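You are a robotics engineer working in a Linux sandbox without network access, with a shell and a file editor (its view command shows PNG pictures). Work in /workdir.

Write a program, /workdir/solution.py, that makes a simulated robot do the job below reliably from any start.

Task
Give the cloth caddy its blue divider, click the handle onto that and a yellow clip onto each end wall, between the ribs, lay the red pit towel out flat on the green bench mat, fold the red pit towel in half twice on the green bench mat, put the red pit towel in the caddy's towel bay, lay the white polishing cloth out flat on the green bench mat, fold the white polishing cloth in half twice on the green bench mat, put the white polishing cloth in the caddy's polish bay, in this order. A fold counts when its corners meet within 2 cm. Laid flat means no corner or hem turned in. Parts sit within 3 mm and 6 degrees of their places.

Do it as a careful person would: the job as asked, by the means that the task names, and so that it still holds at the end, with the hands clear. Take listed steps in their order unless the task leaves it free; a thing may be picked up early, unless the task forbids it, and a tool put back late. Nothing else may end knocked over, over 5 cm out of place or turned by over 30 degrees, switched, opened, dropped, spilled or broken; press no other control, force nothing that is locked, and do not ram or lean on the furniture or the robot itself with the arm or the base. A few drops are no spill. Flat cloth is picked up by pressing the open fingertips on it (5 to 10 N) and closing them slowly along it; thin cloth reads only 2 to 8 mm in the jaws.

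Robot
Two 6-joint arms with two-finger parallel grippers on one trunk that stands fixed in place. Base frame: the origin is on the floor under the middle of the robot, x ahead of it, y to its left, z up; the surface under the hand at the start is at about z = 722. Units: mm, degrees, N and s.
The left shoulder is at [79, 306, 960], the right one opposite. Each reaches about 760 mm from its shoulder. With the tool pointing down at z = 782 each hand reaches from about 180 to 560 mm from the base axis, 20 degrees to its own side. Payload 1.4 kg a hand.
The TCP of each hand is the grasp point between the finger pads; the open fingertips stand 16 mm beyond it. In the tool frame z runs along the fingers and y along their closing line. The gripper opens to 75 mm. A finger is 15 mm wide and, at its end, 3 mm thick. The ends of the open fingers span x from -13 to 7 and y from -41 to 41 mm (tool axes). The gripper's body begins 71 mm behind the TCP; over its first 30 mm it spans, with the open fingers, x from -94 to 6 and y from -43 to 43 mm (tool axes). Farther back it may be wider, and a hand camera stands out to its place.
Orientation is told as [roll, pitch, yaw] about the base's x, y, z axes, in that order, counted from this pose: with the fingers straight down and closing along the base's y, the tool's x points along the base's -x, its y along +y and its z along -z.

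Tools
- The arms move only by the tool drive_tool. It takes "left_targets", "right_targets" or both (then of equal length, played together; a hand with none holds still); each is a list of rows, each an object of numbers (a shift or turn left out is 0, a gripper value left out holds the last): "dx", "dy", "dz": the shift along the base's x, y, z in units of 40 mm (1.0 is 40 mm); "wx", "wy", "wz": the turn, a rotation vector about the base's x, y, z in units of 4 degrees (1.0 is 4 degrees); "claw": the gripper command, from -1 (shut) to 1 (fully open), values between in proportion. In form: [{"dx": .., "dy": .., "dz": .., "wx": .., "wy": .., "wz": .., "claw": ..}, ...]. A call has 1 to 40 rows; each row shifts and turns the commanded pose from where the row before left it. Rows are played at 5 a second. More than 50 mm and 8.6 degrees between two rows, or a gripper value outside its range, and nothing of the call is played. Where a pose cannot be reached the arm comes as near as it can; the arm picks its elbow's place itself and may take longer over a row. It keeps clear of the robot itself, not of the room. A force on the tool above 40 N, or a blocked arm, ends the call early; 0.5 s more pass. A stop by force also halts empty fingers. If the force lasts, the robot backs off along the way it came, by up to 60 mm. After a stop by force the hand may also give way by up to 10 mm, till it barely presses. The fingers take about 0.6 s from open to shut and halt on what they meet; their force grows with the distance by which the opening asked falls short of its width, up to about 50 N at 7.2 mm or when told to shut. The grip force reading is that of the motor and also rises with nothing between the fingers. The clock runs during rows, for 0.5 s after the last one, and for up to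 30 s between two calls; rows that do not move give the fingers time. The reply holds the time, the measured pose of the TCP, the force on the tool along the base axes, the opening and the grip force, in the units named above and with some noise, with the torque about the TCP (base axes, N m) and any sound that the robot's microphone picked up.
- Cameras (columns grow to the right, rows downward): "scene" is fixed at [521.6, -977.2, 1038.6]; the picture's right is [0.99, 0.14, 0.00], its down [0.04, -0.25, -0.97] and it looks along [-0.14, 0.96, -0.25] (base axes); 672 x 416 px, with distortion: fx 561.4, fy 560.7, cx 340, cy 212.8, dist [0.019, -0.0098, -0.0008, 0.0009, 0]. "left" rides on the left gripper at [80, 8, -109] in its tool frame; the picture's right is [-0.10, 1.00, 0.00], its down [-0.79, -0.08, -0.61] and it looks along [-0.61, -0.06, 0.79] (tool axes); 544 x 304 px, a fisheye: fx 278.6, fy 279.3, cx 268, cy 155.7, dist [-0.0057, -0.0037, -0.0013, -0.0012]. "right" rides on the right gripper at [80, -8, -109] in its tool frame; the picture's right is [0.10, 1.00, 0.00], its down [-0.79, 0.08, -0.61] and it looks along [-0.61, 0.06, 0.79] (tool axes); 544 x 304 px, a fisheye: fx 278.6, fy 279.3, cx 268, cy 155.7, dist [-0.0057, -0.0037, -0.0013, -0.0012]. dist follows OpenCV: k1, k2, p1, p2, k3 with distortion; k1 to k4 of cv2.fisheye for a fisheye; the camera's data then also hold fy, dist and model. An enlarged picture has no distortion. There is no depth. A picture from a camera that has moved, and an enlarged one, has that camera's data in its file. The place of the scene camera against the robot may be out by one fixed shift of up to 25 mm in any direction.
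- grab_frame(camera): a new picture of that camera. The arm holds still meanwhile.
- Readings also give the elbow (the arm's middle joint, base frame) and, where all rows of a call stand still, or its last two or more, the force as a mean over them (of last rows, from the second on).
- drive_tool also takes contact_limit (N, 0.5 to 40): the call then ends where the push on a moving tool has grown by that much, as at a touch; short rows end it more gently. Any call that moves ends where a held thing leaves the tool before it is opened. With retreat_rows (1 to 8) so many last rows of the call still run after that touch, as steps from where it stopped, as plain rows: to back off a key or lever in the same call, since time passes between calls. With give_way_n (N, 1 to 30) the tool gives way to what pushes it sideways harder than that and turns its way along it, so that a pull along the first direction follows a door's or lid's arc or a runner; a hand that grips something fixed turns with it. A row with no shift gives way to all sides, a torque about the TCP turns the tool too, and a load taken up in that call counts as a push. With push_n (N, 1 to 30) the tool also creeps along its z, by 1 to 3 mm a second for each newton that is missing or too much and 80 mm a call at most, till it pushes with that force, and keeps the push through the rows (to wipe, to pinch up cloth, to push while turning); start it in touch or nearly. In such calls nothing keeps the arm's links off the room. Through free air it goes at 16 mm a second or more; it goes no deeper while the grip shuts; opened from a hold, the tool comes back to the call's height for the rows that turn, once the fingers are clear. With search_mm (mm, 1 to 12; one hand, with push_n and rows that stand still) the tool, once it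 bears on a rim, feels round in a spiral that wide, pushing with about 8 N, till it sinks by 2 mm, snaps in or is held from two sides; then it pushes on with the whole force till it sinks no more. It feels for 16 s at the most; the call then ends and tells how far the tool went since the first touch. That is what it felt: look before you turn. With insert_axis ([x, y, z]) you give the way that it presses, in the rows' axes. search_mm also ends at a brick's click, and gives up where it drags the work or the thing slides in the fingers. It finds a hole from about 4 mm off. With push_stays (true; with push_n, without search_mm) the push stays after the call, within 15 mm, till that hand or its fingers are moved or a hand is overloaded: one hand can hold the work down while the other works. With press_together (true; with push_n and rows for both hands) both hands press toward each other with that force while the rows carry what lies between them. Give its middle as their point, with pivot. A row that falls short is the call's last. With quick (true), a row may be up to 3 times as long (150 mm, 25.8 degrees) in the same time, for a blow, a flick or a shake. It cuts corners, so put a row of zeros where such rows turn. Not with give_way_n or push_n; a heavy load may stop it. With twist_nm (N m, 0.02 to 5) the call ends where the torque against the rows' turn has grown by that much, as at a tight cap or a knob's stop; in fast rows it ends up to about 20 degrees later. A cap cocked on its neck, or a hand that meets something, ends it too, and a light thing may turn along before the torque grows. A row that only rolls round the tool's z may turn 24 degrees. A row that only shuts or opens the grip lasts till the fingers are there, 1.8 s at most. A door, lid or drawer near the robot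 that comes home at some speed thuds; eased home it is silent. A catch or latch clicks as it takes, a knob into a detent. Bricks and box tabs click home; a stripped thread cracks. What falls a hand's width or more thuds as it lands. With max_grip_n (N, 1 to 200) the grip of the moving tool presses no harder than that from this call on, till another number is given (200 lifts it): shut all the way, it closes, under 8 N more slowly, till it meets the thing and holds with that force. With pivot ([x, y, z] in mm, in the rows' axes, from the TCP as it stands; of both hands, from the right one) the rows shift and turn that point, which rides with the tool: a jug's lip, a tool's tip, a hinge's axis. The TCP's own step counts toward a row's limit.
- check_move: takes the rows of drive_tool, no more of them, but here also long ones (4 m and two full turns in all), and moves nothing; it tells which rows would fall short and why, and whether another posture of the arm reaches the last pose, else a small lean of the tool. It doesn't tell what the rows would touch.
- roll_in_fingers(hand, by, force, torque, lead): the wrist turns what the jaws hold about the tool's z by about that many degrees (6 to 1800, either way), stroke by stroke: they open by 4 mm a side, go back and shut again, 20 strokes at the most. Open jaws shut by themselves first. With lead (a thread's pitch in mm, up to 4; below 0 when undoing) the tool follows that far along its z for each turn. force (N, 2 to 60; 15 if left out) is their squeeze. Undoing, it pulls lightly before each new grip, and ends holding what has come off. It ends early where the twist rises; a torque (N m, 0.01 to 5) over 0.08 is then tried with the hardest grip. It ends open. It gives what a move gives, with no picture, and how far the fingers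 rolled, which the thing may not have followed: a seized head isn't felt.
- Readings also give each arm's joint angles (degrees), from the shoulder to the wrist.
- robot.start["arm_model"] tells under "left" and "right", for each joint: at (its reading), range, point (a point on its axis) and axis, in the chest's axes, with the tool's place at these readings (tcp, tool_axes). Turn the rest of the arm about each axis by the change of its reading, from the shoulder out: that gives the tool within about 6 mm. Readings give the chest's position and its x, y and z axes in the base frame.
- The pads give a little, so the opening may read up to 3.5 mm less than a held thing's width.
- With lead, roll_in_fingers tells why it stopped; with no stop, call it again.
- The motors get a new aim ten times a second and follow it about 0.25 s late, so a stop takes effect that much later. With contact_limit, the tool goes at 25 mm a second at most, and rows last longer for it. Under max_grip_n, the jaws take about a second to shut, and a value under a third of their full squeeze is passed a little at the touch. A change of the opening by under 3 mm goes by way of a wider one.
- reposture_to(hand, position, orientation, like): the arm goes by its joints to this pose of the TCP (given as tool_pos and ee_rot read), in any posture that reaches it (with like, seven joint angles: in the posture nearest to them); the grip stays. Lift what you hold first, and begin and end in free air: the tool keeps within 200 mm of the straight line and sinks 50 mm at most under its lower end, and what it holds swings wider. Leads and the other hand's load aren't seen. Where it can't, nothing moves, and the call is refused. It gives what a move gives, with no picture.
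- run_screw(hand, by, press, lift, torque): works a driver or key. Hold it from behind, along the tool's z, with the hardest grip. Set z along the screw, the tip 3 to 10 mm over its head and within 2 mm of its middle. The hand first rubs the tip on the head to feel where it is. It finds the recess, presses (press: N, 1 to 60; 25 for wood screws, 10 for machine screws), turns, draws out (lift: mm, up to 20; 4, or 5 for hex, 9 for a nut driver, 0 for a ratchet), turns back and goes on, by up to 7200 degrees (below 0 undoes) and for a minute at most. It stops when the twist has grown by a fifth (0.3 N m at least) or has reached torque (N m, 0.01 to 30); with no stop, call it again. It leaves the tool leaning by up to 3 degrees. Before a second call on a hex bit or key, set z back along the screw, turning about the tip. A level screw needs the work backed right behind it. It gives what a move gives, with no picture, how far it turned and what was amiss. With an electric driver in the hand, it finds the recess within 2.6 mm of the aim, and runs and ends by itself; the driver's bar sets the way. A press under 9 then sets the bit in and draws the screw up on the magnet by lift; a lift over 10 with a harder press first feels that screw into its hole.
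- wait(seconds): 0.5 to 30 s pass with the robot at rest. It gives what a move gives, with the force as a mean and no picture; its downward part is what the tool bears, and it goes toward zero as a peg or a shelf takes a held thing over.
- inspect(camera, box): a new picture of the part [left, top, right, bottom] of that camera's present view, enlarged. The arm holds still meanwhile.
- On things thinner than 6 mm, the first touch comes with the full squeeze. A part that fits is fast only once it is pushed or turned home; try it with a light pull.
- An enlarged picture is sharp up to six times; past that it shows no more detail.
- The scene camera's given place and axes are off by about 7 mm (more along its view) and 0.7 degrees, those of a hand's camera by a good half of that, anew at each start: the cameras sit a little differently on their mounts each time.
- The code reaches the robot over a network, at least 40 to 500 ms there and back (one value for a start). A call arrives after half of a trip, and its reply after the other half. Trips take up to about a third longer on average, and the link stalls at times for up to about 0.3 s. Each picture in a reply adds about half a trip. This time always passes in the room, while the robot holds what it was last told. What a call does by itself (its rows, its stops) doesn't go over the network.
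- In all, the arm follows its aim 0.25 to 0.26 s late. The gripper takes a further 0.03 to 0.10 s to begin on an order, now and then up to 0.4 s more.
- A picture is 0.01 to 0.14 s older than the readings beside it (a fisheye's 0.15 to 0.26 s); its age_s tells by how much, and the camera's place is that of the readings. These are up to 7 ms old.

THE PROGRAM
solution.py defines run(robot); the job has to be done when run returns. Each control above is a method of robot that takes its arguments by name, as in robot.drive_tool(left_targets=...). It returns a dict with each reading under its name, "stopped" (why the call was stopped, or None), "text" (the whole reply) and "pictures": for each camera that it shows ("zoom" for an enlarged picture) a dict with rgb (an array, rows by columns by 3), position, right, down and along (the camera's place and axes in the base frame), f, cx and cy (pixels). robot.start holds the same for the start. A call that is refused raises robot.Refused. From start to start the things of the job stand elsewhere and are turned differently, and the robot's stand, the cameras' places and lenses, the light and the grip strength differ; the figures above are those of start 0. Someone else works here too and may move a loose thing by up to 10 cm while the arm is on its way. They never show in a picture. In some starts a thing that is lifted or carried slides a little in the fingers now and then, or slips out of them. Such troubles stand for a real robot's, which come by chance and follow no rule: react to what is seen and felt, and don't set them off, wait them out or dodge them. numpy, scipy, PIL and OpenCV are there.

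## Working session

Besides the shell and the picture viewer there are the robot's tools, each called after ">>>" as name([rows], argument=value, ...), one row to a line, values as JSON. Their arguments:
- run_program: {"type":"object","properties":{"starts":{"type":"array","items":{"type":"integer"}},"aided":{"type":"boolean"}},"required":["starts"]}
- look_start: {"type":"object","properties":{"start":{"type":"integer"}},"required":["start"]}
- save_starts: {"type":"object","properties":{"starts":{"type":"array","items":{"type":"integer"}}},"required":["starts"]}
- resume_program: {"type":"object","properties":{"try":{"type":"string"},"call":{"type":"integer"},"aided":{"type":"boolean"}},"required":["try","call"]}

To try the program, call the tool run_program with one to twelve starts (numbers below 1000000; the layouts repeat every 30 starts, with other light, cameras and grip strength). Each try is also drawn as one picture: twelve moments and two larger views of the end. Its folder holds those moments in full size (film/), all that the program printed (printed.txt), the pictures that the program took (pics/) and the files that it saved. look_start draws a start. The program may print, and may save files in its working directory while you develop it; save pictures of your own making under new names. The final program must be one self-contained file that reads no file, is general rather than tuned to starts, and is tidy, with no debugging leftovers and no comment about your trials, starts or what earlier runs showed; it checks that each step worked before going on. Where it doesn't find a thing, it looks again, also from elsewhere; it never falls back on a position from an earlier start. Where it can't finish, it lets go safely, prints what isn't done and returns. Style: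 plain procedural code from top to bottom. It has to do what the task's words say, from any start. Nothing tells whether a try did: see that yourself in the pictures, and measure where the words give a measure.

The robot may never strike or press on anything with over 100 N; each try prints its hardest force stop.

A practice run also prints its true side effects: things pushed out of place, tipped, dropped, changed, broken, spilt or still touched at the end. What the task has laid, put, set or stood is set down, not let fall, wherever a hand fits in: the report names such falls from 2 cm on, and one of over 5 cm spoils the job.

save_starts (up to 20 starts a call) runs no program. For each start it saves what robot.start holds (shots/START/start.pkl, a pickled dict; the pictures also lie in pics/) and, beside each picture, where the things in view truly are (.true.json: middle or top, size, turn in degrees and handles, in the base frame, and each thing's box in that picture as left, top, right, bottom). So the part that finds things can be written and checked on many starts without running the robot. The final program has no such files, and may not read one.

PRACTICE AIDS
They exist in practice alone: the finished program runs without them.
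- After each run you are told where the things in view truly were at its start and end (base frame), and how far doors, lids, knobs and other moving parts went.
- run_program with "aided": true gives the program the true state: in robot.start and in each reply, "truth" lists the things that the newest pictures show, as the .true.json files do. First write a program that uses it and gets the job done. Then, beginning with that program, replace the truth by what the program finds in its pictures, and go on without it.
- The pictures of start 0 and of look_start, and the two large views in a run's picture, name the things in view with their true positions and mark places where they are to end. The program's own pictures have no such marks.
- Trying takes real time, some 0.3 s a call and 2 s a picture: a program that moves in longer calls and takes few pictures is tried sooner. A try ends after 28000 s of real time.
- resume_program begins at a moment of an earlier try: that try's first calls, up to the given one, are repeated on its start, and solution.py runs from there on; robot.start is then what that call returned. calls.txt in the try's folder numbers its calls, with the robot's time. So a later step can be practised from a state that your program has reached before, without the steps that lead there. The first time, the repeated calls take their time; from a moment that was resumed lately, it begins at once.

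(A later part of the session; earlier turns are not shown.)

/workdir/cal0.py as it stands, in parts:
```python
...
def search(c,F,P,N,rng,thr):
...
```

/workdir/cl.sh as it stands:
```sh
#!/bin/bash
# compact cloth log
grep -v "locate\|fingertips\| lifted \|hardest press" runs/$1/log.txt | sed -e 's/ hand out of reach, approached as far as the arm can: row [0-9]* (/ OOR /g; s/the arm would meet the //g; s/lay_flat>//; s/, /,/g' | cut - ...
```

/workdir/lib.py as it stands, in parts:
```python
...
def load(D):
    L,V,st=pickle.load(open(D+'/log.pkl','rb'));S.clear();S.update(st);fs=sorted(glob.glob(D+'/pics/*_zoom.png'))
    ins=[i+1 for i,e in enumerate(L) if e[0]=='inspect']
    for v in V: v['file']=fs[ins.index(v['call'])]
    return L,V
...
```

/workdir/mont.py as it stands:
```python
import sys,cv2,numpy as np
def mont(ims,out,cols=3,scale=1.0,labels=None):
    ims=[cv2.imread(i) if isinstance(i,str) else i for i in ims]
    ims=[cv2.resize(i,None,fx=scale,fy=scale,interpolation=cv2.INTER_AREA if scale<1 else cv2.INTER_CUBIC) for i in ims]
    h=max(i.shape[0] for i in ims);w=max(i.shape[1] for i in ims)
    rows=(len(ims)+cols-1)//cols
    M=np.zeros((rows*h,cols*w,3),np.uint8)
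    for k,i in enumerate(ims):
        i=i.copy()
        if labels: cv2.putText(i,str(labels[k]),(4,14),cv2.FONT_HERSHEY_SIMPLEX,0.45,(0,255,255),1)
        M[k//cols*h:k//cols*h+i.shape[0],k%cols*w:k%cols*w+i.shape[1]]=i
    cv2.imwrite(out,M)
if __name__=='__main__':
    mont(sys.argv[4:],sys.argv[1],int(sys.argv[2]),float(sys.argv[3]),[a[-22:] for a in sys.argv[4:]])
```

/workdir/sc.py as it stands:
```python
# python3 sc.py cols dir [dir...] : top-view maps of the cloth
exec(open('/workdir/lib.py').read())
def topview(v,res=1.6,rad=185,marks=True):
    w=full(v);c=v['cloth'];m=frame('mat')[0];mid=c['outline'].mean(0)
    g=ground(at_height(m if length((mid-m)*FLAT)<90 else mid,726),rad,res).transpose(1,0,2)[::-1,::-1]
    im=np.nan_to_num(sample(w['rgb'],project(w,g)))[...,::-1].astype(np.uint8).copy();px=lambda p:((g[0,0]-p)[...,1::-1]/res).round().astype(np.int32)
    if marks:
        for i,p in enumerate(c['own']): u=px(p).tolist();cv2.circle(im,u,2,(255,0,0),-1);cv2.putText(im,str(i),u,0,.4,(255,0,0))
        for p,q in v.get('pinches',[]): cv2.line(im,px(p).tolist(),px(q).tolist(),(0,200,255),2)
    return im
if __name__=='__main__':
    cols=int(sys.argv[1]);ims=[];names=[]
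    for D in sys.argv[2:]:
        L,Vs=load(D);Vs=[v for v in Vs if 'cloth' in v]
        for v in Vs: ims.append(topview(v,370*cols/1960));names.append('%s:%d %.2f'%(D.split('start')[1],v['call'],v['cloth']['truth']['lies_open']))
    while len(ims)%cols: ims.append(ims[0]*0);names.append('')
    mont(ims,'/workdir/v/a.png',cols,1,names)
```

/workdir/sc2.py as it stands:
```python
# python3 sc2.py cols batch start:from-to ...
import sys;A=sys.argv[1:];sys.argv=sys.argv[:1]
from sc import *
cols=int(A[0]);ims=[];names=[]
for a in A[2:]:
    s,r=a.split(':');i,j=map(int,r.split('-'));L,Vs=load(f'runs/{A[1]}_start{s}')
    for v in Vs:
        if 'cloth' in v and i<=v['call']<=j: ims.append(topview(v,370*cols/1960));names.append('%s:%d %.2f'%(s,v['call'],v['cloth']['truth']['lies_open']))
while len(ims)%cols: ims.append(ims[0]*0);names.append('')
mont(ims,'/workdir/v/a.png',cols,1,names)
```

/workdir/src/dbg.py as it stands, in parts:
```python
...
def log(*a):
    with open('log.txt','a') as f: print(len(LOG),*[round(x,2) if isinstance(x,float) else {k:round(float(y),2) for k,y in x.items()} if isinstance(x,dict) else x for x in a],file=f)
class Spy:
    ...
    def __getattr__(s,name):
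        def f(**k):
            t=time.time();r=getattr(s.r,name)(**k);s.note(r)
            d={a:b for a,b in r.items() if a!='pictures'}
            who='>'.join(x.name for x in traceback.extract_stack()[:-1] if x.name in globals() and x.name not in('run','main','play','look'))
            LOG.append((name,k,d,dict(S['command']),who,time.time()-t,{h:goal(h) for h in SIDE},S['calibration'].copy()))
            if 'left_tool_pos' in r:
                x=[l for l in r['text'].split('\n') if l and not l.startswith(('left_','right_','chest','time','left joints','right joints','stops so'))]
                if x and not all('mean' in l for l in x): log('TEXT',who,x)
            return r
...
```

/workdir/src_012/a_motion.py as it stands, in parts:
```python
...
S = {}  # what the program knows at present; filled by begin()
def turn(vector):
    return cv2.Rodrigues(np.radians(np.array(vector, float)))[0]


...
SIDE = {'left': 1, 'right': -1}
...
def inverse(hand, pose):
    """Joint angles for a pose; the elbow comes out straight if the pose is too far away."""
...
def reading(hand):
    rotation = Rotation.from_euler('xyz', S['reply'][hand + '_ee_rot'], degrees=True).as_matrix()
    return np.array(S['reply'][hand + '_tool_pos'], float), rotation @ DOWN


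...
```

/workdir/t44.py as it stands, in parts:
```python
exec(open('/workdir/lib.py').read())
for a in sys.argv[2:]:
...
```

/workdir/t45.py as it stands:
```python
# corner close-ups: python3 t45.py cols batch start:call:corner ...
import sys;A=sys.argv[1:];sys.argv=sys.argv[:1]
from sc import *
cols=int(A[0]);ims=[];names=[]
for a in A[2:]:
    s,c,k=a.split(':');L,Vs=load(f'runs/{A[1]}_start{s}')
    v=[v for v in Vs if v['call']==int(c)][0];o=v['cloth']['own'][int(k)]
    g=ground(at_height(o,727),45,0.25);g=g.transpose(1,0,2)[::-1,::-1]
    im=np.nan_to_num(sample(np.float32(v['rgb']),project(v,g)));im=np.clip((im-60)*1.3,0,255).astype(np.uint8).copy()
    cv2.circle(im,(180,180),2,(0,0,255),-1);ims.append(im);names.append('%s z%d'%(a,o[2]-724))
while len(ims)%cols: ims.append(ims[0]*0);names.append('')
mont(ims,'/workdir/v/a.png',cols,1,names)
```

View /workdir/v/a.png

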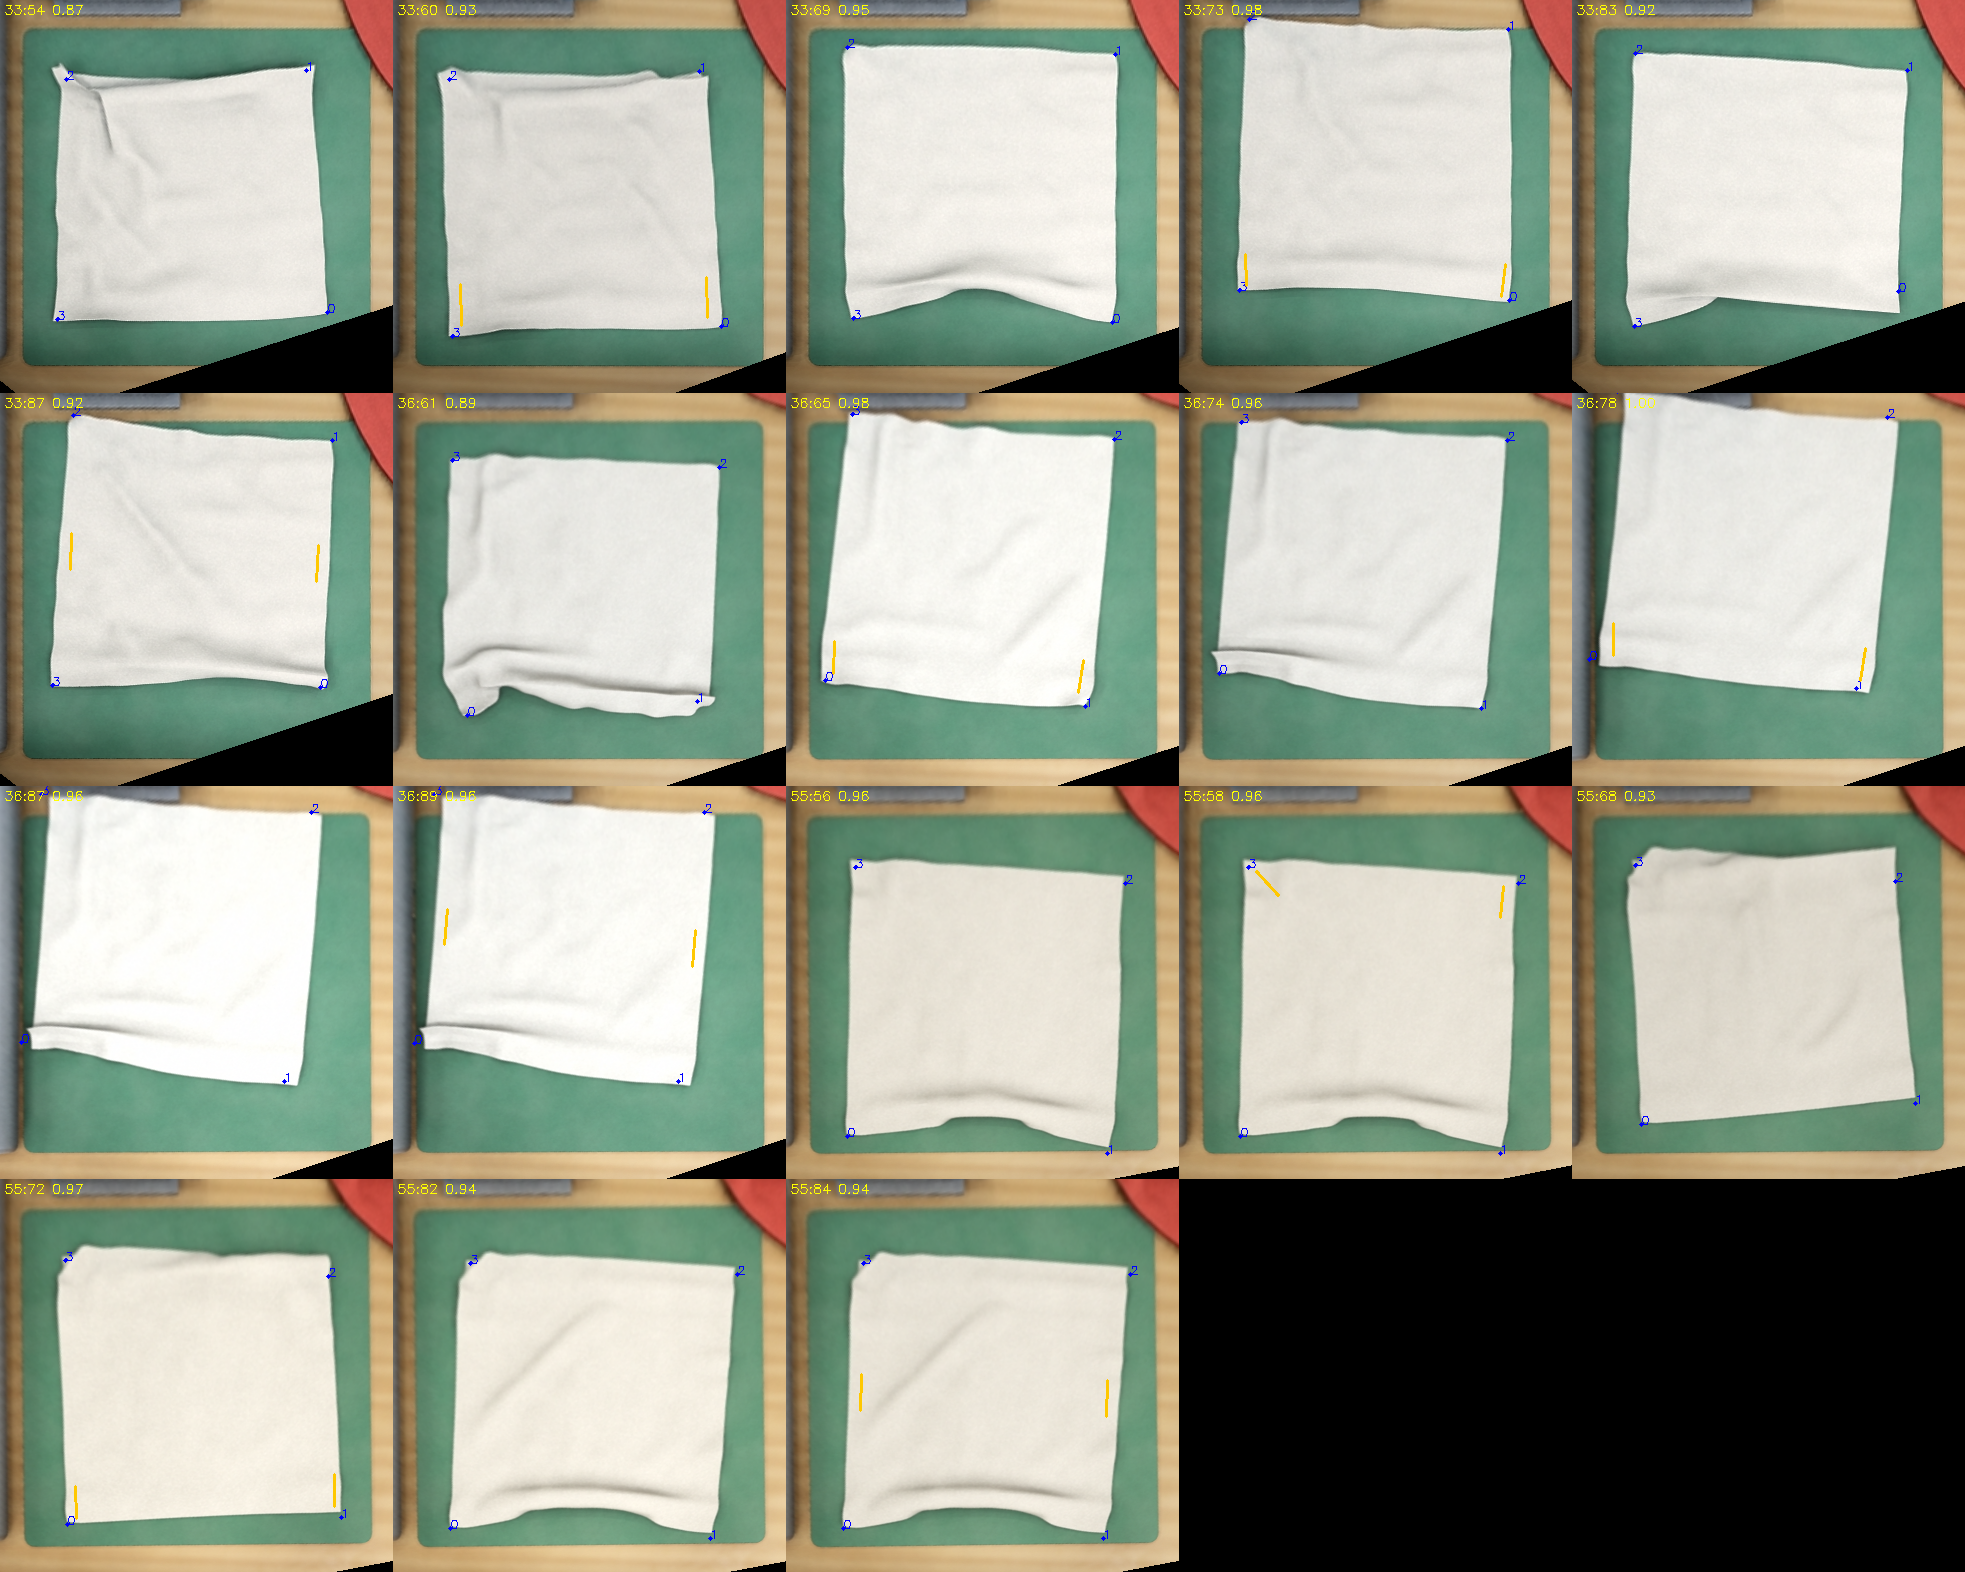

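```bash
cd /workdir && sed -i "s/im=np.nan_to_num(sample(np.float32(v\['rgb'\]),project(v,g)))/w=full(v);im=np.nan_to_num(sample(w['rgb'],project(w,g)))[...,::-1]/; s/45,0.25/45,0.33/; s/(180,180)/(136,136)/" t45.py && python3 t45.py 5 012 55:37:3 55:46:3 55:56:3 55:68:3 55:72:3 55:82:3 33:54:2 33:60:2 33:83:0 55:72:2 48:138:2 48:142:2 48:155:2 48:138:3 48:142:3
```

```text
(no output)
```

View /workdir/v/a.png

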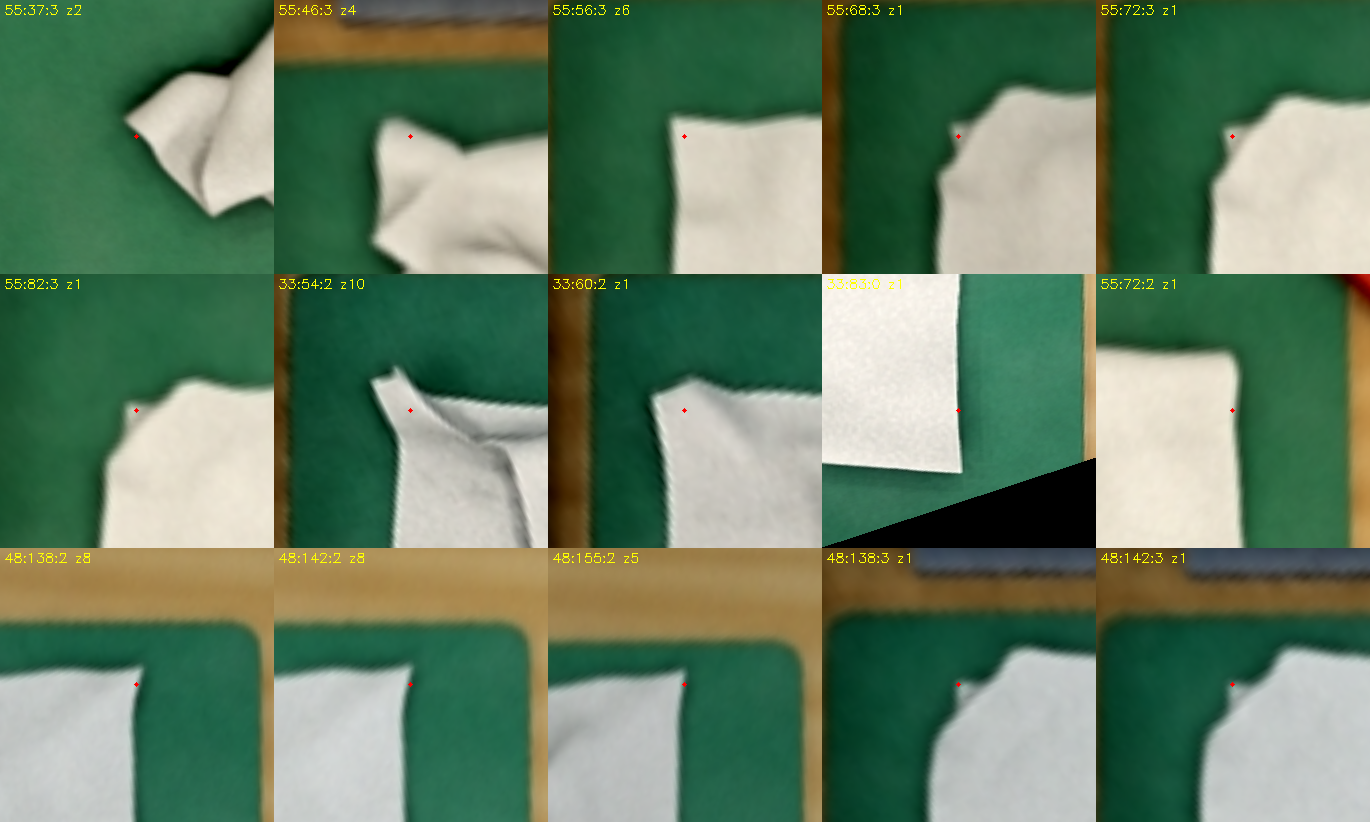

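```bash
cd /workdir && python3 sc2.py 6 012 33:116-133 36:121-142 55:104-117 84:122-147 41:106-120 35:210-222 48:226-245 48:69-85 55:200-207 && python3 -c "
from PIL import Image;im=Image.open('/workdir/v/a.png');print(im.size)"; for s in 33 36 55 41 35; do ./cl.sh 012_start$s 170 | awk '/===== fold2/{f=1} /===== stow/{f=0} f' | grep -E "shut|placed" | head -7; done
```

```text
(1968, 984)
128 shut left open 1.8 tilt 52 dir 64 off [ 21.5 -12.0   7.4] Fz 10.1 55.2
128 shut right open 1.9 tilt 12 dir 64 off [26.1  0.0  5.4] Fz 10.3 55.0
130 placed [([-51,59,19],1.8),([-36,-29,13],1.9)] own [[77,-9,1],[72,19,1],[65,-28,2],[80,-22,2]]
137 shut left open 3.1 tilt 48 dir 65 off [ 24.0 -10.3   8.2] Fz 3.6 20.5
137 shut right open 2.2 tilt 24 dir 65 off [28.8 -0.2 11.2] Fz 4.8 18.0
139 placed [([-93,57,16],2.6),([-71,-27,12],2.2)] own [[18,102,1],[37,80,4],[56,22,5],[37,-18,1]]
202 shut right open 7.2 tilt 11 dir -91 off [12.6  1.2  9.7] Fz 11.1 14.9
204 placed [([-17,116,34],5.5)] own [[31,155,4],[34,125,38],[13,135,49],[38,136,7]]
112 shut left open 2.0 tilt 52 dir 65 off [ 19.6 -11.1   7.7] Fz 9.2 52.9
112 shut right open 4.2 tilt 24 dir 55 off [19.4  0.2  7.5] Fz 10.8 11.1
114 placed [([-93,55,20],2.0),([-74,-27,16],4.4)] own [[39,-26,5],[35,-17,2],[25,-2,1],[30,-2,7]]
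202 shut right open 7.8 tilt 11 dir -97 off [11.0 -1.2  7.0] Fz 9.5 30.0
204 placed [([-5,109,38],6.6)] own [[28,133,18],[50,136,3],[26,113,52],[27,117,55]]
113 shut left open 1.7 tilt 48 dir 63 off [ 20.6 -10.7   7.3] Fz 8.6 56.4
113 shut right open 1.9 tilt 24 dir 63 off [25.6 -2.3  8.6] Fz 10.6 56.9
115 placed [([-93,58,14],1.5),([-77,-27,14],1.9)] own [[39,157,4],[35,79,1],[47,4,1],[16,-38,2]]
91 shut right open 6.7 tilt 11 dir -67 off [ 9.8 -2.1 11.9] Fz 10.0 19.1
93 placed [([-42,-20,39],4.4)] own [[35,5,3],[-69,-76,30],[-45,-68,29],[40,-18,6]]
215 shut left open 1.7 tilt 44 dir 58 off [ 22.9 -10.4   7.1] Fz 11.7 54.8
215 shut right open 2.4 tilt 24 dir 58 off [23.6 -2.0  8.4] Fz 11.1 54.8
217 placed [([-97,58,14],1.7),([-80,-26,17],2.3)] own [[-3,110,2],[18,-18,4],[31,-20,7],[43,139,16]]
```

View /workdir/v/a.png

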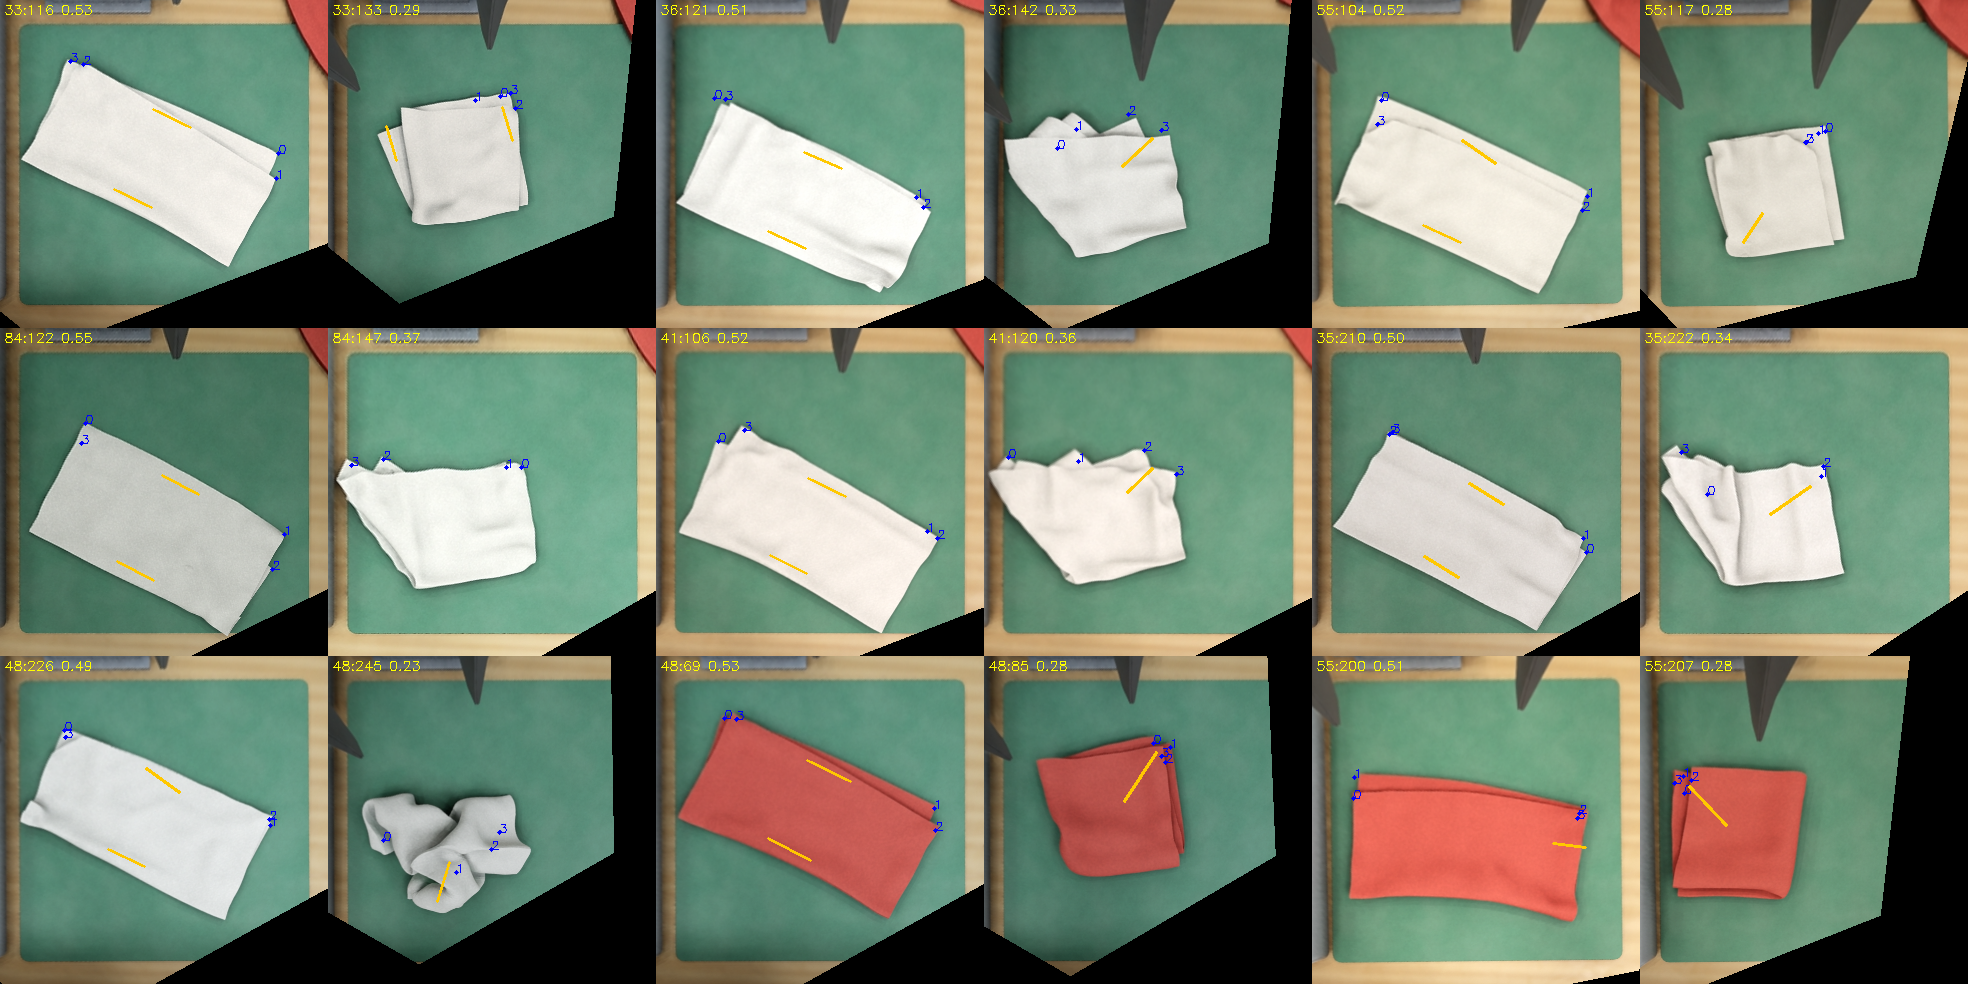

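```bash
cd /workdir && python3 - <<'E'
import pickle,glob,collections,re
C=collections.Counter();ex={}
for f in glob.glob('runs/01[1-4]_start*/log.pkl'):
    L,_,_=pickle.load(open(f,'rb'))
    for i,e in enumerate(L):
        r=e[2]
        if r.get('stopped') or 'out of reach' in r.get('text',''):
            k=(re.sub(r'[-\d.]+','N',str(r['stopped']))[:70],e[4].split('>')[-1]);C[k]+=1
            ex[k[0]]=([l for l in r['text'].split('\n') if not l.startswith(('left_','right_','chest','left joints','right joints'))],len(list(e[1].values())[0]),r['time_s']-max(x[2].get('time_s',0) for x in L[:i]),[k for k in r if not k.startswith(('left','right'))])
for k,v in C.most_common(): print(v,k)
for k,v in ex.items(): print(str(v)[:620])
E
cat mock.py | head -70
```

```text
28 ('stopped in row N (right hand): the held thing left the tool; the comma', 'pinch_up')
12 ('stopped in row N (left hand): the held thing left the tool; the comman', 'pinch_up')
10 ('stopped in row N (left hand): it sank and bears again, or is held from', 'feel_in')
7 ('None', 'pinch_up')
6 ('stopped in row N (right hand): the held thing left the tool; the comma', '')
5 ('stopped in row N (left hand): the arm was blocked (hand on something o', 'lower')
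5 ('stopped in row N (left hand): the arm was blocked (hand on something o', 'press_home')
4 ('stopped in row N (right hand): it sank and bears again, or is held fro', 'feel_in')
2 ('stopped in row N (left hand): the held thing left the tool; the comman', 'carried')
2 ('None', 'approach')
2 ('stopped in row N (left hand): the held thing left the tool; the comman', 'stretch')
1 ('stopped in row N (left hand): the arm was blocked; the commanded pose ', 'pinch_up')
1 ('stopped in row N (right hand): the force on the tool passed its limit ', 'drop_cloth')
1 ('stopped in row N (left hand): the force on the tool passed its limit a', 'drop_cloth')
1 ('None', 'carried')
1 ('stopped in row N (left hand): the force on the tool passed its limit a', 'pinch_up')
1 ('None', 'slide')
1 ('stopped in row N (right hand): the force on the tool passed its limit ', 'carried')
1 ('stopped in row N (right hand): the force on the tool passed its limit ', 'pinch_up')
1 ('None', 'drop_cloth')
1 ('stopped in row N (left hand): the arm was blocked; the commanded pose ', 'feel_in')
1 ('stopped in row N (left hand): the arm was blocked; the commanded pose ', 'lower')
(['time_s: 228.6', 'stopped in row 4 (right hand): the held thing left the tool; the commanded pose is now the measured one'], 4, 2.0, ['stopped', 'text', 'time_s', 'chest position', 'chest axes', 'stopped in row 4 (right hand)', 'truth'])
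(['time_s: 429.1', "left hand out of reach, approached as far as the arm can: row 1 (row 1: the arm can't take that pose from this posture; short by 0.0 mm and 4.0 degrees)", 'stops so far: 1, the hardest at 40 N'], 7, 1.5, ['stopped', 'text', 'time_s', 'chest position', 'chest axes', 'stops so far', 'truth'])
(['time_s: 468.5', 'stopped in row 3 (left hand): the held thing left the tool; the commanded pose is now the measured one'], 12, 1.5, ['stopped', 'text', 'time_s', 'chest position', 'chest axes', 'stopped in row 3 (left hand)', 'truth'])
(['time_s: 360.4', 'stops so far: 2', 'stopped in row 4 (left hand): the arm was blocked; the commanded pose is now the measured one'], 4, 1.8999999999999773, ['stopped', 'text', 'time_s', 'chest position', 'chest axes', 'stops so far', 'stopped in row 4 (left hand)', 'truth'])
(['time_s: 414.4', 'stops so far: 1, the hardest at 40 N', 'stopped in row 8 (right hand): the force on the tool passed its limit at 40 N (the readings are from after the stop); the commanded pose is now the measured one'], 14, 2.1999999999999886, ['stopped', 'text', 'time_s', 'chest position', 'chest axes', 'stops so far', 'stopped in row 8 (right hand)', 'truth'])
(['time_s: 157.3', 'the right tool went since the first touch: [0.0, -6.1, -18.0]', 'stopped in row 3 (right hand): it sank and bears again, or is held from two sides; the commanded pose is now the measured one'], 3, 11.400000000000006, ['stopped', 'text', 'time_s', 'the right tool went since the first touch', 'chest position', 'chest axes', 'stopped in row 3 (right hand)', 'truth'])
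(['time_s: 352.4', 'stops so far: 1, the hardest at 40 N', 'stopped in row 1 (left hand): the force on the tool passed its limit at 40 N (the readings are from after the stop); the commanded pose is now the measured one'], 3, 0.7999999999999545, ['stopped', 'text', 'time_s', 'chest position', 'chest axes', 'stops so far', 'stopped in row 1 (left hand)', 'truth'])
(['time_s: 579.2', 'the left tool went since the first touch: [21.0, -7.1, -21.8]', 'stopped in row 3 (left hand): it sank and bears again, or is held from two sides; the commanded pose is now the measured one'], 3, 7.300000000000068, ['stopped', 'text', 'time_s', 'the left tool went since the first touch', 'chest position', 'chest axes', 'stopped in row 3 (left hand)', 'truth'])
(['time_s: 728.9', 'stops so far: 3', 'stopped in row 4 (left hand): the arm was blocked (hand on something outside); the commanded pose is now the measured one'], 4, 2.0, ['stopped', 'text', 'time_s', 'chest position', 'chest axes', 'stops so far', 'stopped in row 4 (left hand)', 'truth'])
"""Dry run of solution.py against a kinematic stand-in with a crude renderer (no physics)."""
import sys,os,pickle,json,time,copy,traceback,numpy as np,cv2
from scipy.spatial.transform import Rotation as Rot
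M={};exec(open('/workdir/src/a_motion.py').read()+open('/workdir/src/b_vision.py').read(),M);globals().update({k:v for k,v in M.items() if k[0]!='_'})
class Robot:
    class Refused(Exception): pass
    def __init__(s,n):
        s.start=pickle.load(open(f'/workdir/shots/{n%30}/start.pkl','rb'));th={};s.rng=np.random.default_rng(n)
        for c in ['scene','left','right']:
            for t in json.load(open(f'/workdir/shots/{n%30}/pics/000_{c}.true.json'))['things']: th[(t['name'],str(t.get('centre')))]=t
        s.start['truth']=list(th.values());s.st={k:copy.deepcopy(v) for k,v in s.start.items() if k!='pictures'};s.st['text']='';s.n=0;s.low=1e9;s.lim={};s.near={}
        s.cmd={h:(np.array(s.st[h+'_tool_pos']),Rot.from_euler('xyz',s.st[h+'_ee_rot'],degrees=True).as_matrix()@DOWN) for h in SIDE}
        s.q={h:inverse(h,s.cmd[h]) for h in SIDE};s.err={h:ARM_GUESS+ARM_SPREAD*s.rng.normal(size=21)*.8 for h in SIDE}
        s.mount={h:compose(invert(s.cmd[h]),picture_pose(s.start['pictures'][h])) for h in SIDE}
        T={t['name']:t for t in s.st['truth']};s.T=T;s.cad=np.array(T['cloth caddy']['centre'])*FLAT;s.mat=s.cad+[-25,-268,0]
        s.parts=[dict(name=t['name'],pose=(np.array(t['centre']),yaw(t['yaw'])),size=np.array(t['size']),held=None) for t in s.st['truth'] if t['name'] in('blue divider','carrying handle','yellow label clip')]
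        s.cloth={k:np.array(T[k]['corners'])*FLAT+726*UP for k in('red pit towel','white polishing cloth') if k in T};s.hold={};s.done={k:0 for k in s.cloth}
    def true(s,h): return compose(base_error(h,s.err[h]),forward(h,s.q[h]+joint_error(s.err[h],s.q[h])-PLAY*np.tanh((inverse(h,s.cmd[h])-s.q[h])/.3)))
    def room(s,h):
        t=s.true(h);r=place(t,TIP)[2]-724.5
        for P in s.parts:
            if P['held'] and P['held'][0]==h:
                c=compose(t,P['held'][1])[0];x,y,_=abs(c-s.cad);k=P['name'][0]
                r=min(r,c[2]-(757 if k=='b' else 788 if k=='c' and x<6 and y<20 else 761 if k=='y' and x>160 and y<20 else 733))
        if len(s.hold)==2:
            d=length(place(s.true('left'),TIP)-place(s.true('right'),TIP));s.d0=getattr(s,'d0',None) or d;r=min(r,s.d0+4-d+(99 if getattr(s,'long',0) and s.row<s.rows-5 else 0))
        else: s.d0=None
        return r
    def upd(s):
        for P,t in zip(s.parts,[t for t in s.st['truth'] if t['name'] in('blue divider','carrying handle','yellow label clip')]): t['centre']=P['pose'][0].tolist();t['yaw']=bearing(P['pose'][1][:,0])
    def reply(s): s.upd();s.n+=1;assert s.n<3000;return dict(copy.deepcopy(s.st),pictures={})
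    def wait(s,seconds): s.st['time_s']+=seconds;return s.reply()
    def reposture_to(s,hand,position,orientation):
        s.cmd[hand]=(np.array(position),Rot.from_euler('xyz',orientation,degrees=True).as_matrix()@DOWN);return s.drive_tool(**{hand+'_targets':[{}]})
    def relay(s,k):
        s.done[k]+=1;d=s.done[k];a=130;who=[x.name for x in traceback.extract_stack()]
        P=[[[-130,60],[-70,60],[-50,130],[110,-60],[60,-110]],[[-a,a],[a-50,a],[a,a-50],[a,-a],[-a,-a]],[[-a,a],[a,a],[a,-a],[-a,-a]],[[-a,a],[0,a],[0,-a],[-a,-a]],[[-a,0],[0,0],[0,-a],[-a,-a]]]
        P.insert(2,[[-a,a-50],[-a+50,a],[a,a],[a,-a],[-a+50,-a],[-a,-a+50]]);d-=d>3
        if 'fold' in who:
            l,r=(place(s.true(h),TIP) for h in SIDE);R=yaw(bearing(l-r)-90);b=a if length(l-r)>150 else a/2;p=((l+r)/2+np.array([[-17,b,0],[113,b,0],[113,-b,0],[-17,-b,0]])@R.T)[:,:2]
        elif d<=5: p=np.array(P[s.done[k]-1])+s.mat[:2]
        else: p=np.array(P[2])/2+s.cad[:2]+[89 if k[0]=='r' else -89,0]
        s.cloth[k]=np.c_[p,[727]*len(p)];s.T[k]['own_corners']=s.cloth[k][[0,2,3,4] if d<3 else [0,1,2,3]].tolist();s.T[k]['lies_open']=[.5,.9,1,.5,.25,.25][min(d,6)-1]
    def drive_tool(s,**k):
        ns={len(k[h+'_targets']) for h in SIDE if h+'_targets' in k};assert len(ns)==1 and 1<=min(ns)<=40,ns
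        s.st['text']='';s.long=min(ns)>8;s.d0=getattr(s,'d0',None);json.dumps(k,allow_nan=False);q=3 if k.get('quick') else 1
        for i in range(min(ns)):
          s.row,s.rows=i,min(ns)
          for h in SIDE:
            if h+'_targets' not in k: continue
            r=k[h+'_targets'][i]
            d=40*np.array([r.get(a,0) for a in('dx','dy','dz')],float);w=4*np.array([r.get(a,0) for a in('wx','wy','wz')],float)
            assert np.linalg.norm(d)<=50*q and np.linalg.norm(w)<=8.6*q and abs(r.get('claw',0))<=1,(d,w)
            s.cmd[h]=(s.cmd[h][0]+d,turn(w)@s.cmd[h][1]);c=inverse(h,s.cmd[h]);b=(DEAD_BAND-PLAY)*s.rng.uniform(.9,1.2,6)
            if (c<JOINT_LOW-[5,5,12,5,5,5]).any() or (c>JOINT_HIGH+3.9).any(): s.lim.setdefault('>'.join([x.name for x in traceback.extract_stack()][3:-3]),(s.n,h,c.round().tolist()))
            q0=s.q[h].copy();q1=np.clip(q0,c-b,c+b);r0=s.room(h)
            for a_ in np.arange(1,11)/10 if r0<60 else [1]:
                s.q[h]=q0+a_*(q1-q0)
                if s.room(h)<min(0,r0)-1e-9: a_-=.1;s.q[h]=q0+a_*(q1-q0);break
            if a_<1:
                for P in s.parts:
                    if P['held'] and P['name'][0]!='b' and P['pose'][0][2]>750 and not P.get('snap') and s.st[h+'_opening']<30: P['snap']=1;s.st['text']='heard: snap'
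            p,R=forward(h,s.q[h]);t=s.true(h);tip=place(t,TIP);s.low=min(s.low,tip[2])
            s.st[h+'_tool_pos']=list(p.round(1));s.st[h+'_ee_rot']=list(Rot.from_matrix(R@DOWN).as_euler('xyz',degrees=True).round(1))
            if 'claw' in r:
                g=37.5*(r['claw']+1)
                for P in s.parts:
                    wd=abs(t[1][:,1]@P['pose'][1]).round()@np.minimum(P['size'],70)
                    if P['held'] and P['held'][0]==h:
                        if g>wd: P['held']=None
```

```bash
cd /workdir && cat > t46.py <<'E'
import sys;A=sys.argv[1:];sys.argv=sys.argv[:1]
exec(open('/workdir/lib.py').read())
import glob,re
np.set_printoptions(precision=1,suppress=True,linewidth=200)
for f in sorted(glob.glob(f'runs/{A[0]}_start*/log.pkl')):
    L,_,_=pickle.load(open(f,'rb'))
    for i,e in enumerate(L):
        r=e[2]
        if not r.get('stopped') and 'out of reach' in r.get('text',''):
            t=[l for l in r['text'].split('\n') if 'out of reach' in l][0];out=[]
            for h in SIDE:
                D=[]
                for x in L[i+1:i+14]:
                    if x[2].get('stopped') or 'out of reach' in x[2].get('text',''): break
                    if 'left_tool_pos' in x[2] and x[2][h+'_tool_pos'][2]>750:
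                        S['reply']=x[2];D.append(inverse(h,reading(h))-inverse(h,x[3][h]))
                out.append(np.abs(D).max(0) if D else None)
            print(f[5:16],i,list(e[1]),len(list(e[1].values())[0]),re.sub(r' hand out of reach, approached as far as the arm can|the arm ','',t)[:105],*out)
E
python3 t46.py '01[1-2]'; sed -n 70,110p mock.py
```

```text
011_start18 144 ['left_targets', 'right_targets'] 14 left: row 4 (row 4: would meet the robot's body; short by 18.0 mm and 3.0 degrees) [0.3 4.1 0.4 3.4 0.1 0.7] None
011_start18 146 ['left_targets'] 18 left: row 7 (row 7: would meet the robot's body; short by 6.0 mm and 0.0 degrees) [0.8 3.9 6.9 8.0 3.0 1.8] [ 1.9  4.8  4.2 10.9  3.6  1.3]
011_start2/ 168 ['left_targets', 'right_targets'] 7 left: row 1 (row 1: can't take that pose from this posture; short by 0.0 mm and 4.0 degrees) [ 0.7  5.5 12.6  8.5  0.8  0.4] [1.4 0.3 1.3 1.8 0.6 2.7]
011_start5/ 141 ['left_targets', 'right_targets'] 14 left: row 4 (row 4: would meet the robot's body; short by 14.0 mm and 2.0 degrees) None None
011_start6/ 96 ['left_targets', 'right_targets'] 31 left: row 26 (row 26: would meet the robot's body; short by 3.0 mm and 7.0 degrees) [0.8 2.5 4.5 4.4 2.2 1.5] [1.4 2.7 4.6 2.9 2.5 2.8]
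012_start33 198 ['left_targets', 'right_targets'] 12 left: row 4 (row 4: would meet the robot's body; short by 31.0 mm and 4.0 degrees) None None
012_start33 199 ['left_targets', 'right_targets'] 5 left: row 1 (row 1: would meet the robot's body; short by 29.0 mm and 4.0 degrees) [0.1 2.3 0.3 3.7 0.1 0.0] None
012_start33 220 ['left_targets', 'right_targets'] 28 left: row 20 (row 20: would meet the robot's body; short by 8.0 mm and 5.0 degrees) [0.2 2.5 1.1 2.9 1.2 1.6] [0.1 1.5 2.3 0.3 1.8 2.1]
012_start34 100 ['left_targets', 'right_targets'] 29 left: row 26 (row 26: would meet the robot's body; short by 5.0 mm and 4.0 degrees) [0.7 2.2 1.5 4.0 1.6 1.7] [0.5 3.9 5.5 2.7 1.9 0.8]
012_start36 50 ['left_targets', 'right_targets'] 12 left: row 4 (row 4: would meet the robot's body; short by 25.0 mm and 4.0 degrees) None None
012_start36 51 ['left_targets', 'right_targets'] 5 left: row 1 (row 1: would meet the robot's body; short by 26.0 mm and 4.0 degrees) None None
012_start48 139 ['left_targets', 'right_targets'] 10 left: row 6 (row 6: would meet the robot's body; short by 9.0 mm and 2.0 degrees) [ 3.6  6.3 13.5 12.6  7.1  3.6] [ 3.4  9.5 21.1 13.9  6.5  3.6]
                        if g>wd: P['held']=None
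                        else: g=wd-1;P['pose']=compose(t,P['held'][1])
                    elif g<wd<=s.st[h+'_opening'] and (abs(local(P['pose'],tip))<P['size']/2+6).all(): P['held']=(h,compose(invert(t),P['pose']));g=wd-1
                if g<3 and h not in s.hold and s.st[h+'_opening']>=3 and tip[2]<740:
                    for n_,C in s.cloth.items():
                        if cv2.pointPolygonTest(np.float32(C[:,:2]),tuple(map(float,tip[:2])),True)>-25: s.hold[h]=n_
                if h in s.hold:
                    if g>8:
                        n_=s.hold.pop(h)
                        if not s.hold: s.relay(n_)
                    else: g=3
                s.st[h+'_opening']=g
          B={h:arm_balls(h,inverse(h,s.cmd[h])) for h in SIDE};who='>'.join([x.name for x in traceback.extract_stack()][3:-3])
          for nm,val,lim in(('arms',arms_apart(B['left'],B['right']).min(),14),('beam',min(map(trunk_room,B.values())),5)):
            if val<s.near.get((nm,who),(lim,))[0]: s.near[nm,who]=(round(val),s.n+1,i)
        s.st['time_s']+=.2*min(ns)+.8
        if 'search_mm' in k: s.cmd={h:forward(h,s.q[h]) if h+'_targets' in k else s.cmd[h] for h in SIDE}
        return s.reply()
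    def grab_frame(s,camera): s.n+=1;return dict(stopped=None,text='',truth=s.st['truth'],pictures={camera:s.start['pictures'][camera]})
    def inspect(s,camera,box):
        h=camera;s.n+=1;s.st['time_s']+=.4
        if h=='scene': return dict(stopped=None,text='',truth=s.st['truth'],pictures={'zoom':s.start['pictures'][h]})
        a=(np.array([[x,y] for x in np.linspace(box[0],box[2],3) for y in np.linspace(box[1],box[3],3)])-[268,155.7])/278.6;r=length(a)[:,None]+1e-9;a=a/r*np.tan(r)
        f=544/np.ptp(a,axis=0).max();c=272-f*(a.max(0)+a.min(0))/2;e=s.err[h];t=s.true(h)
        v=dict(camera=compose(t,(s.mount[h][0]+e[6:9],turn(e[9:12])@s.mount[h][1])),f=f*3,centre=(c-.4)*3+1);im=np.full((1632,1632,3),190,np.uint8)
        def draw(P,col,hull=True):
            P=np.array(P,float)
            if hull: P=(P[:,None,None]+(P[None,:,None]-P[:,None,None])*np.linspace(0,1,30)[:,None]).reshape(-1,3);P=P[local(v['camera'],P)[:,2]>15]
            if len(P)>2: u=project(v,P).round().astype(np.int32);cv2.fillPoly(im,[cv2.convexHull(u) if hull else u],col)
        draw(box_corners([700,1800,0],s.mat+[155,200,722]),(205,170,115));draw(box_corners([320,330,0],s.mat+724*UP),(85,145,112))
        draw(box_corners(CADDY,s.cad+743.8*UP),(165,168,172))
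        for x in(-69,109): draw(box_corners(LABEL,s.cad+[x,0,726.6]),(70,70,72))
        draw(box_corners([40,130,4],s.cad+[165,-193,724]),(130,130,132))
        for n_,C in s.cloth.items(): draw(C,(205,75,68) if n_[0]=='r' else (215,215,210),False)
        for P in sorted(s.parts,key=lambda P:-length(P['pose'][0]-v['camera'][0])):
            if P['name'][0]=='b': [draw(place(P['pose'],b),(30,165,210)) for b in(box_corners([171,4,40],[0,0,-11]),box_corners([70,4,22],[0,0,20]))]
            else: draw(place(P['pose'],box_corners(P['size']-.6)),(45,44,43) if P['name'][0]=='c' else (235,205,45))
        for sd in(-1,1): draw(place(t,finger_points(s.st[h+'_opening'],sd)[::1][[0,2,15,17,-1,-3,-16,-18]]*[1,1,1]-np.array([[0,0,0],[0,sd*1.4,0]]+[[0,0,0]]*2+[[0,sd*12,0],[0,0,0],[0,sd*12,0],[0,0,0]])),(65,65,63))
        im=cv2.GaussianBlur(cv2.resize(im,(544,544),interpolation=cv2.INTER_AREA),(0,0),.7);cv2.imwrite('pics/%03d_zoom.png'%s.n,im[...,::-1])
        p,R=compose(forward(h,s.q[h]),s.mount[h])
        return dict(stopped=None,text='',truth=s.st['truth'],pictures={'zoom':dict(rgb=im,position=p,right=R[:,0],down=R[:,1],along=R[:,2],f=f,cx=c[0],cy=c[1])})
```

```bash
cd /workdir && cat > t46.py <<'E'
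import sys;A=sys.argv[1:];sys.argv=sys.argv[:1]
exec(open('/workdir/lib.py').read())
import glob,re,collections
np.set_printoptions(precision=1,suppress=True,linewidth=200)
def step(c,rows):
    for r in rows: c=(c[0]+40*np.array([r.get(a,0) for a in('dx','dy','dz')]),turn(4*np.array([r.get(a,0) for a in('wx','wy','wz')]))@c[1])
    return c
def rd(x,h): S['reply']=x[2];return reading(h)
ev=lambda x:x[2].get('stopped') or 'out of reach' in x[2].get('text','')
R=collections.defaultdict(list)
for f in sorted(glob.glob(f'runs/{A[0]}_start*/log.pkl')):
    L,_,_=pickle.load(open(f,'rb'));L=[x for x in L if 'left_tool_pos' in x[2]]
    for h in SIDE:
        c=L[0][3][h]
        for i in range(1,len(L)):
            e=L[i];rows=e[1].get(h+'_targets',[])
            if e[0]!='drive_tool': break
            if not ev(e): c=step(c,rows);continue
            st=e[2].get('stopped');t=st or [l for l in e[2]['text'].split('\n') if 'out of reach' in l][0];n=int(re.search(r'rows? (\d+)',t)[1])
            H={'reset':rd(e,h),'row':step(c,rows[:n]),'end':step(c,rows)};sc={}
            for k,c2 in H.items():
                D=[]
                for x in L[i+1:i+14]:
                    if ev(x) or x[0]!='drive_tool': break
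                    c2=step(c2,x[1].get(h+'_targets',[]))
                    if x[2][h+'_tool_pos'][2]>750: D.append(np.abs(inverse(h,rd(x,h))-inverse(h,c2)).max())
                sc[k]=np.max(D) if D else np.nan
            best=min(sc,key=lambda k:sc[k]);c=H[best]
            kind=('left tool' if 'left the' in st else 'other stop') if st else 'OOR'
            if D: R[kind,'own' if h+' hand' in t else 'in call' if rows else 'idle'].append([sc['reset'],sc['row'],sc['end'],n,len(rows),e[2]['time_s']-L[i-1][2]['time_s']])
for k,v in sorted(R.items()):
    v=np.array(v);print(k,len(v),'median',np.median(v[:,:3],0),'wins',np.bincount(v[:,:3].argmin(1),minlength=3))
    if k[0]=='OOR': print(v[:8])
E
python3 t46.py '01[0-2]'
```

```text
Traceback (most recent call last):
  File "/workdir/t46.py", line 14, in <module>
    c=L[0][3][h]
      ~^^^
IndexError: list index out of range
```

```bash
cd /workdir && sed -i "s/^    for h in SIDE:/    for h in SIDE if L else ():/" t46.py && python3 t46.py '01[0-2]'
```

```text
('OOR', 'idle') 1 median [ 8.6 10.9 10.9] wins [1 0 0]
[[ 8.6 10.9 10.9  7.0  0.0  7.0]]
('OOR', 'in call') 5 median [ 4.6  2.5 17.5] wins [1 4 0]
[[ 2.7  1.4 21.0  1.0  7.0  1.5]
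 [ 4.6  2.4  9.4 26.0 31.0  6.9]
 [ 2.3  4.0 17.5 20.0 28.0  5.4]
 [ 5.5  2.5  6.5 26.0 29.0  6.2]
 [21.1  4.0 20.9  6.0 10.0  2.0]]
('OOR', 'own') 8 median [ 4.3  8.8 25.0] wins [6 2 0]
[[ 4.1  1.6  4.8  4.0 14.0  1.4]
 [ 8.0 11.4 24.2  7.0 18.0  7.0]
 [12.6 13.1 19.9  1.0  7.0  1.5]
 [ 4.5 10.7 47.7 26.0 31.0  6.9]
 [ 3.7  6.2  8.7  1.0  5.0  1.4]
 [ 2.9 16.1 25.7 20.0 28.0  5.4]
 [ 4.0  5.0 27.6 26.0 29.0  6.2]
 [13.5  6.8 26.8  6.0 10.0  2.0]]
('left tool', 'idle') 10 median [1.4 2.5 2.5] wins [8 2 0]
('left tool', 'in call') 30 median [2.5 7.3 7.3] wins [30  0  0]
('left tool', 'own') 42 median [2.9 9.0 9.5] wins [42  0  0]
('other stop', 'idle') 6 median [0.0 0.5 0.5] wins [6 0 0]
('other stop', 'in call') 5 median [ 4.7 10.5 36.6] wins [5 0 0]
('other stop', 'own') 12 median [ 2.8 15.8 21.7] wins [9 3 0]
```

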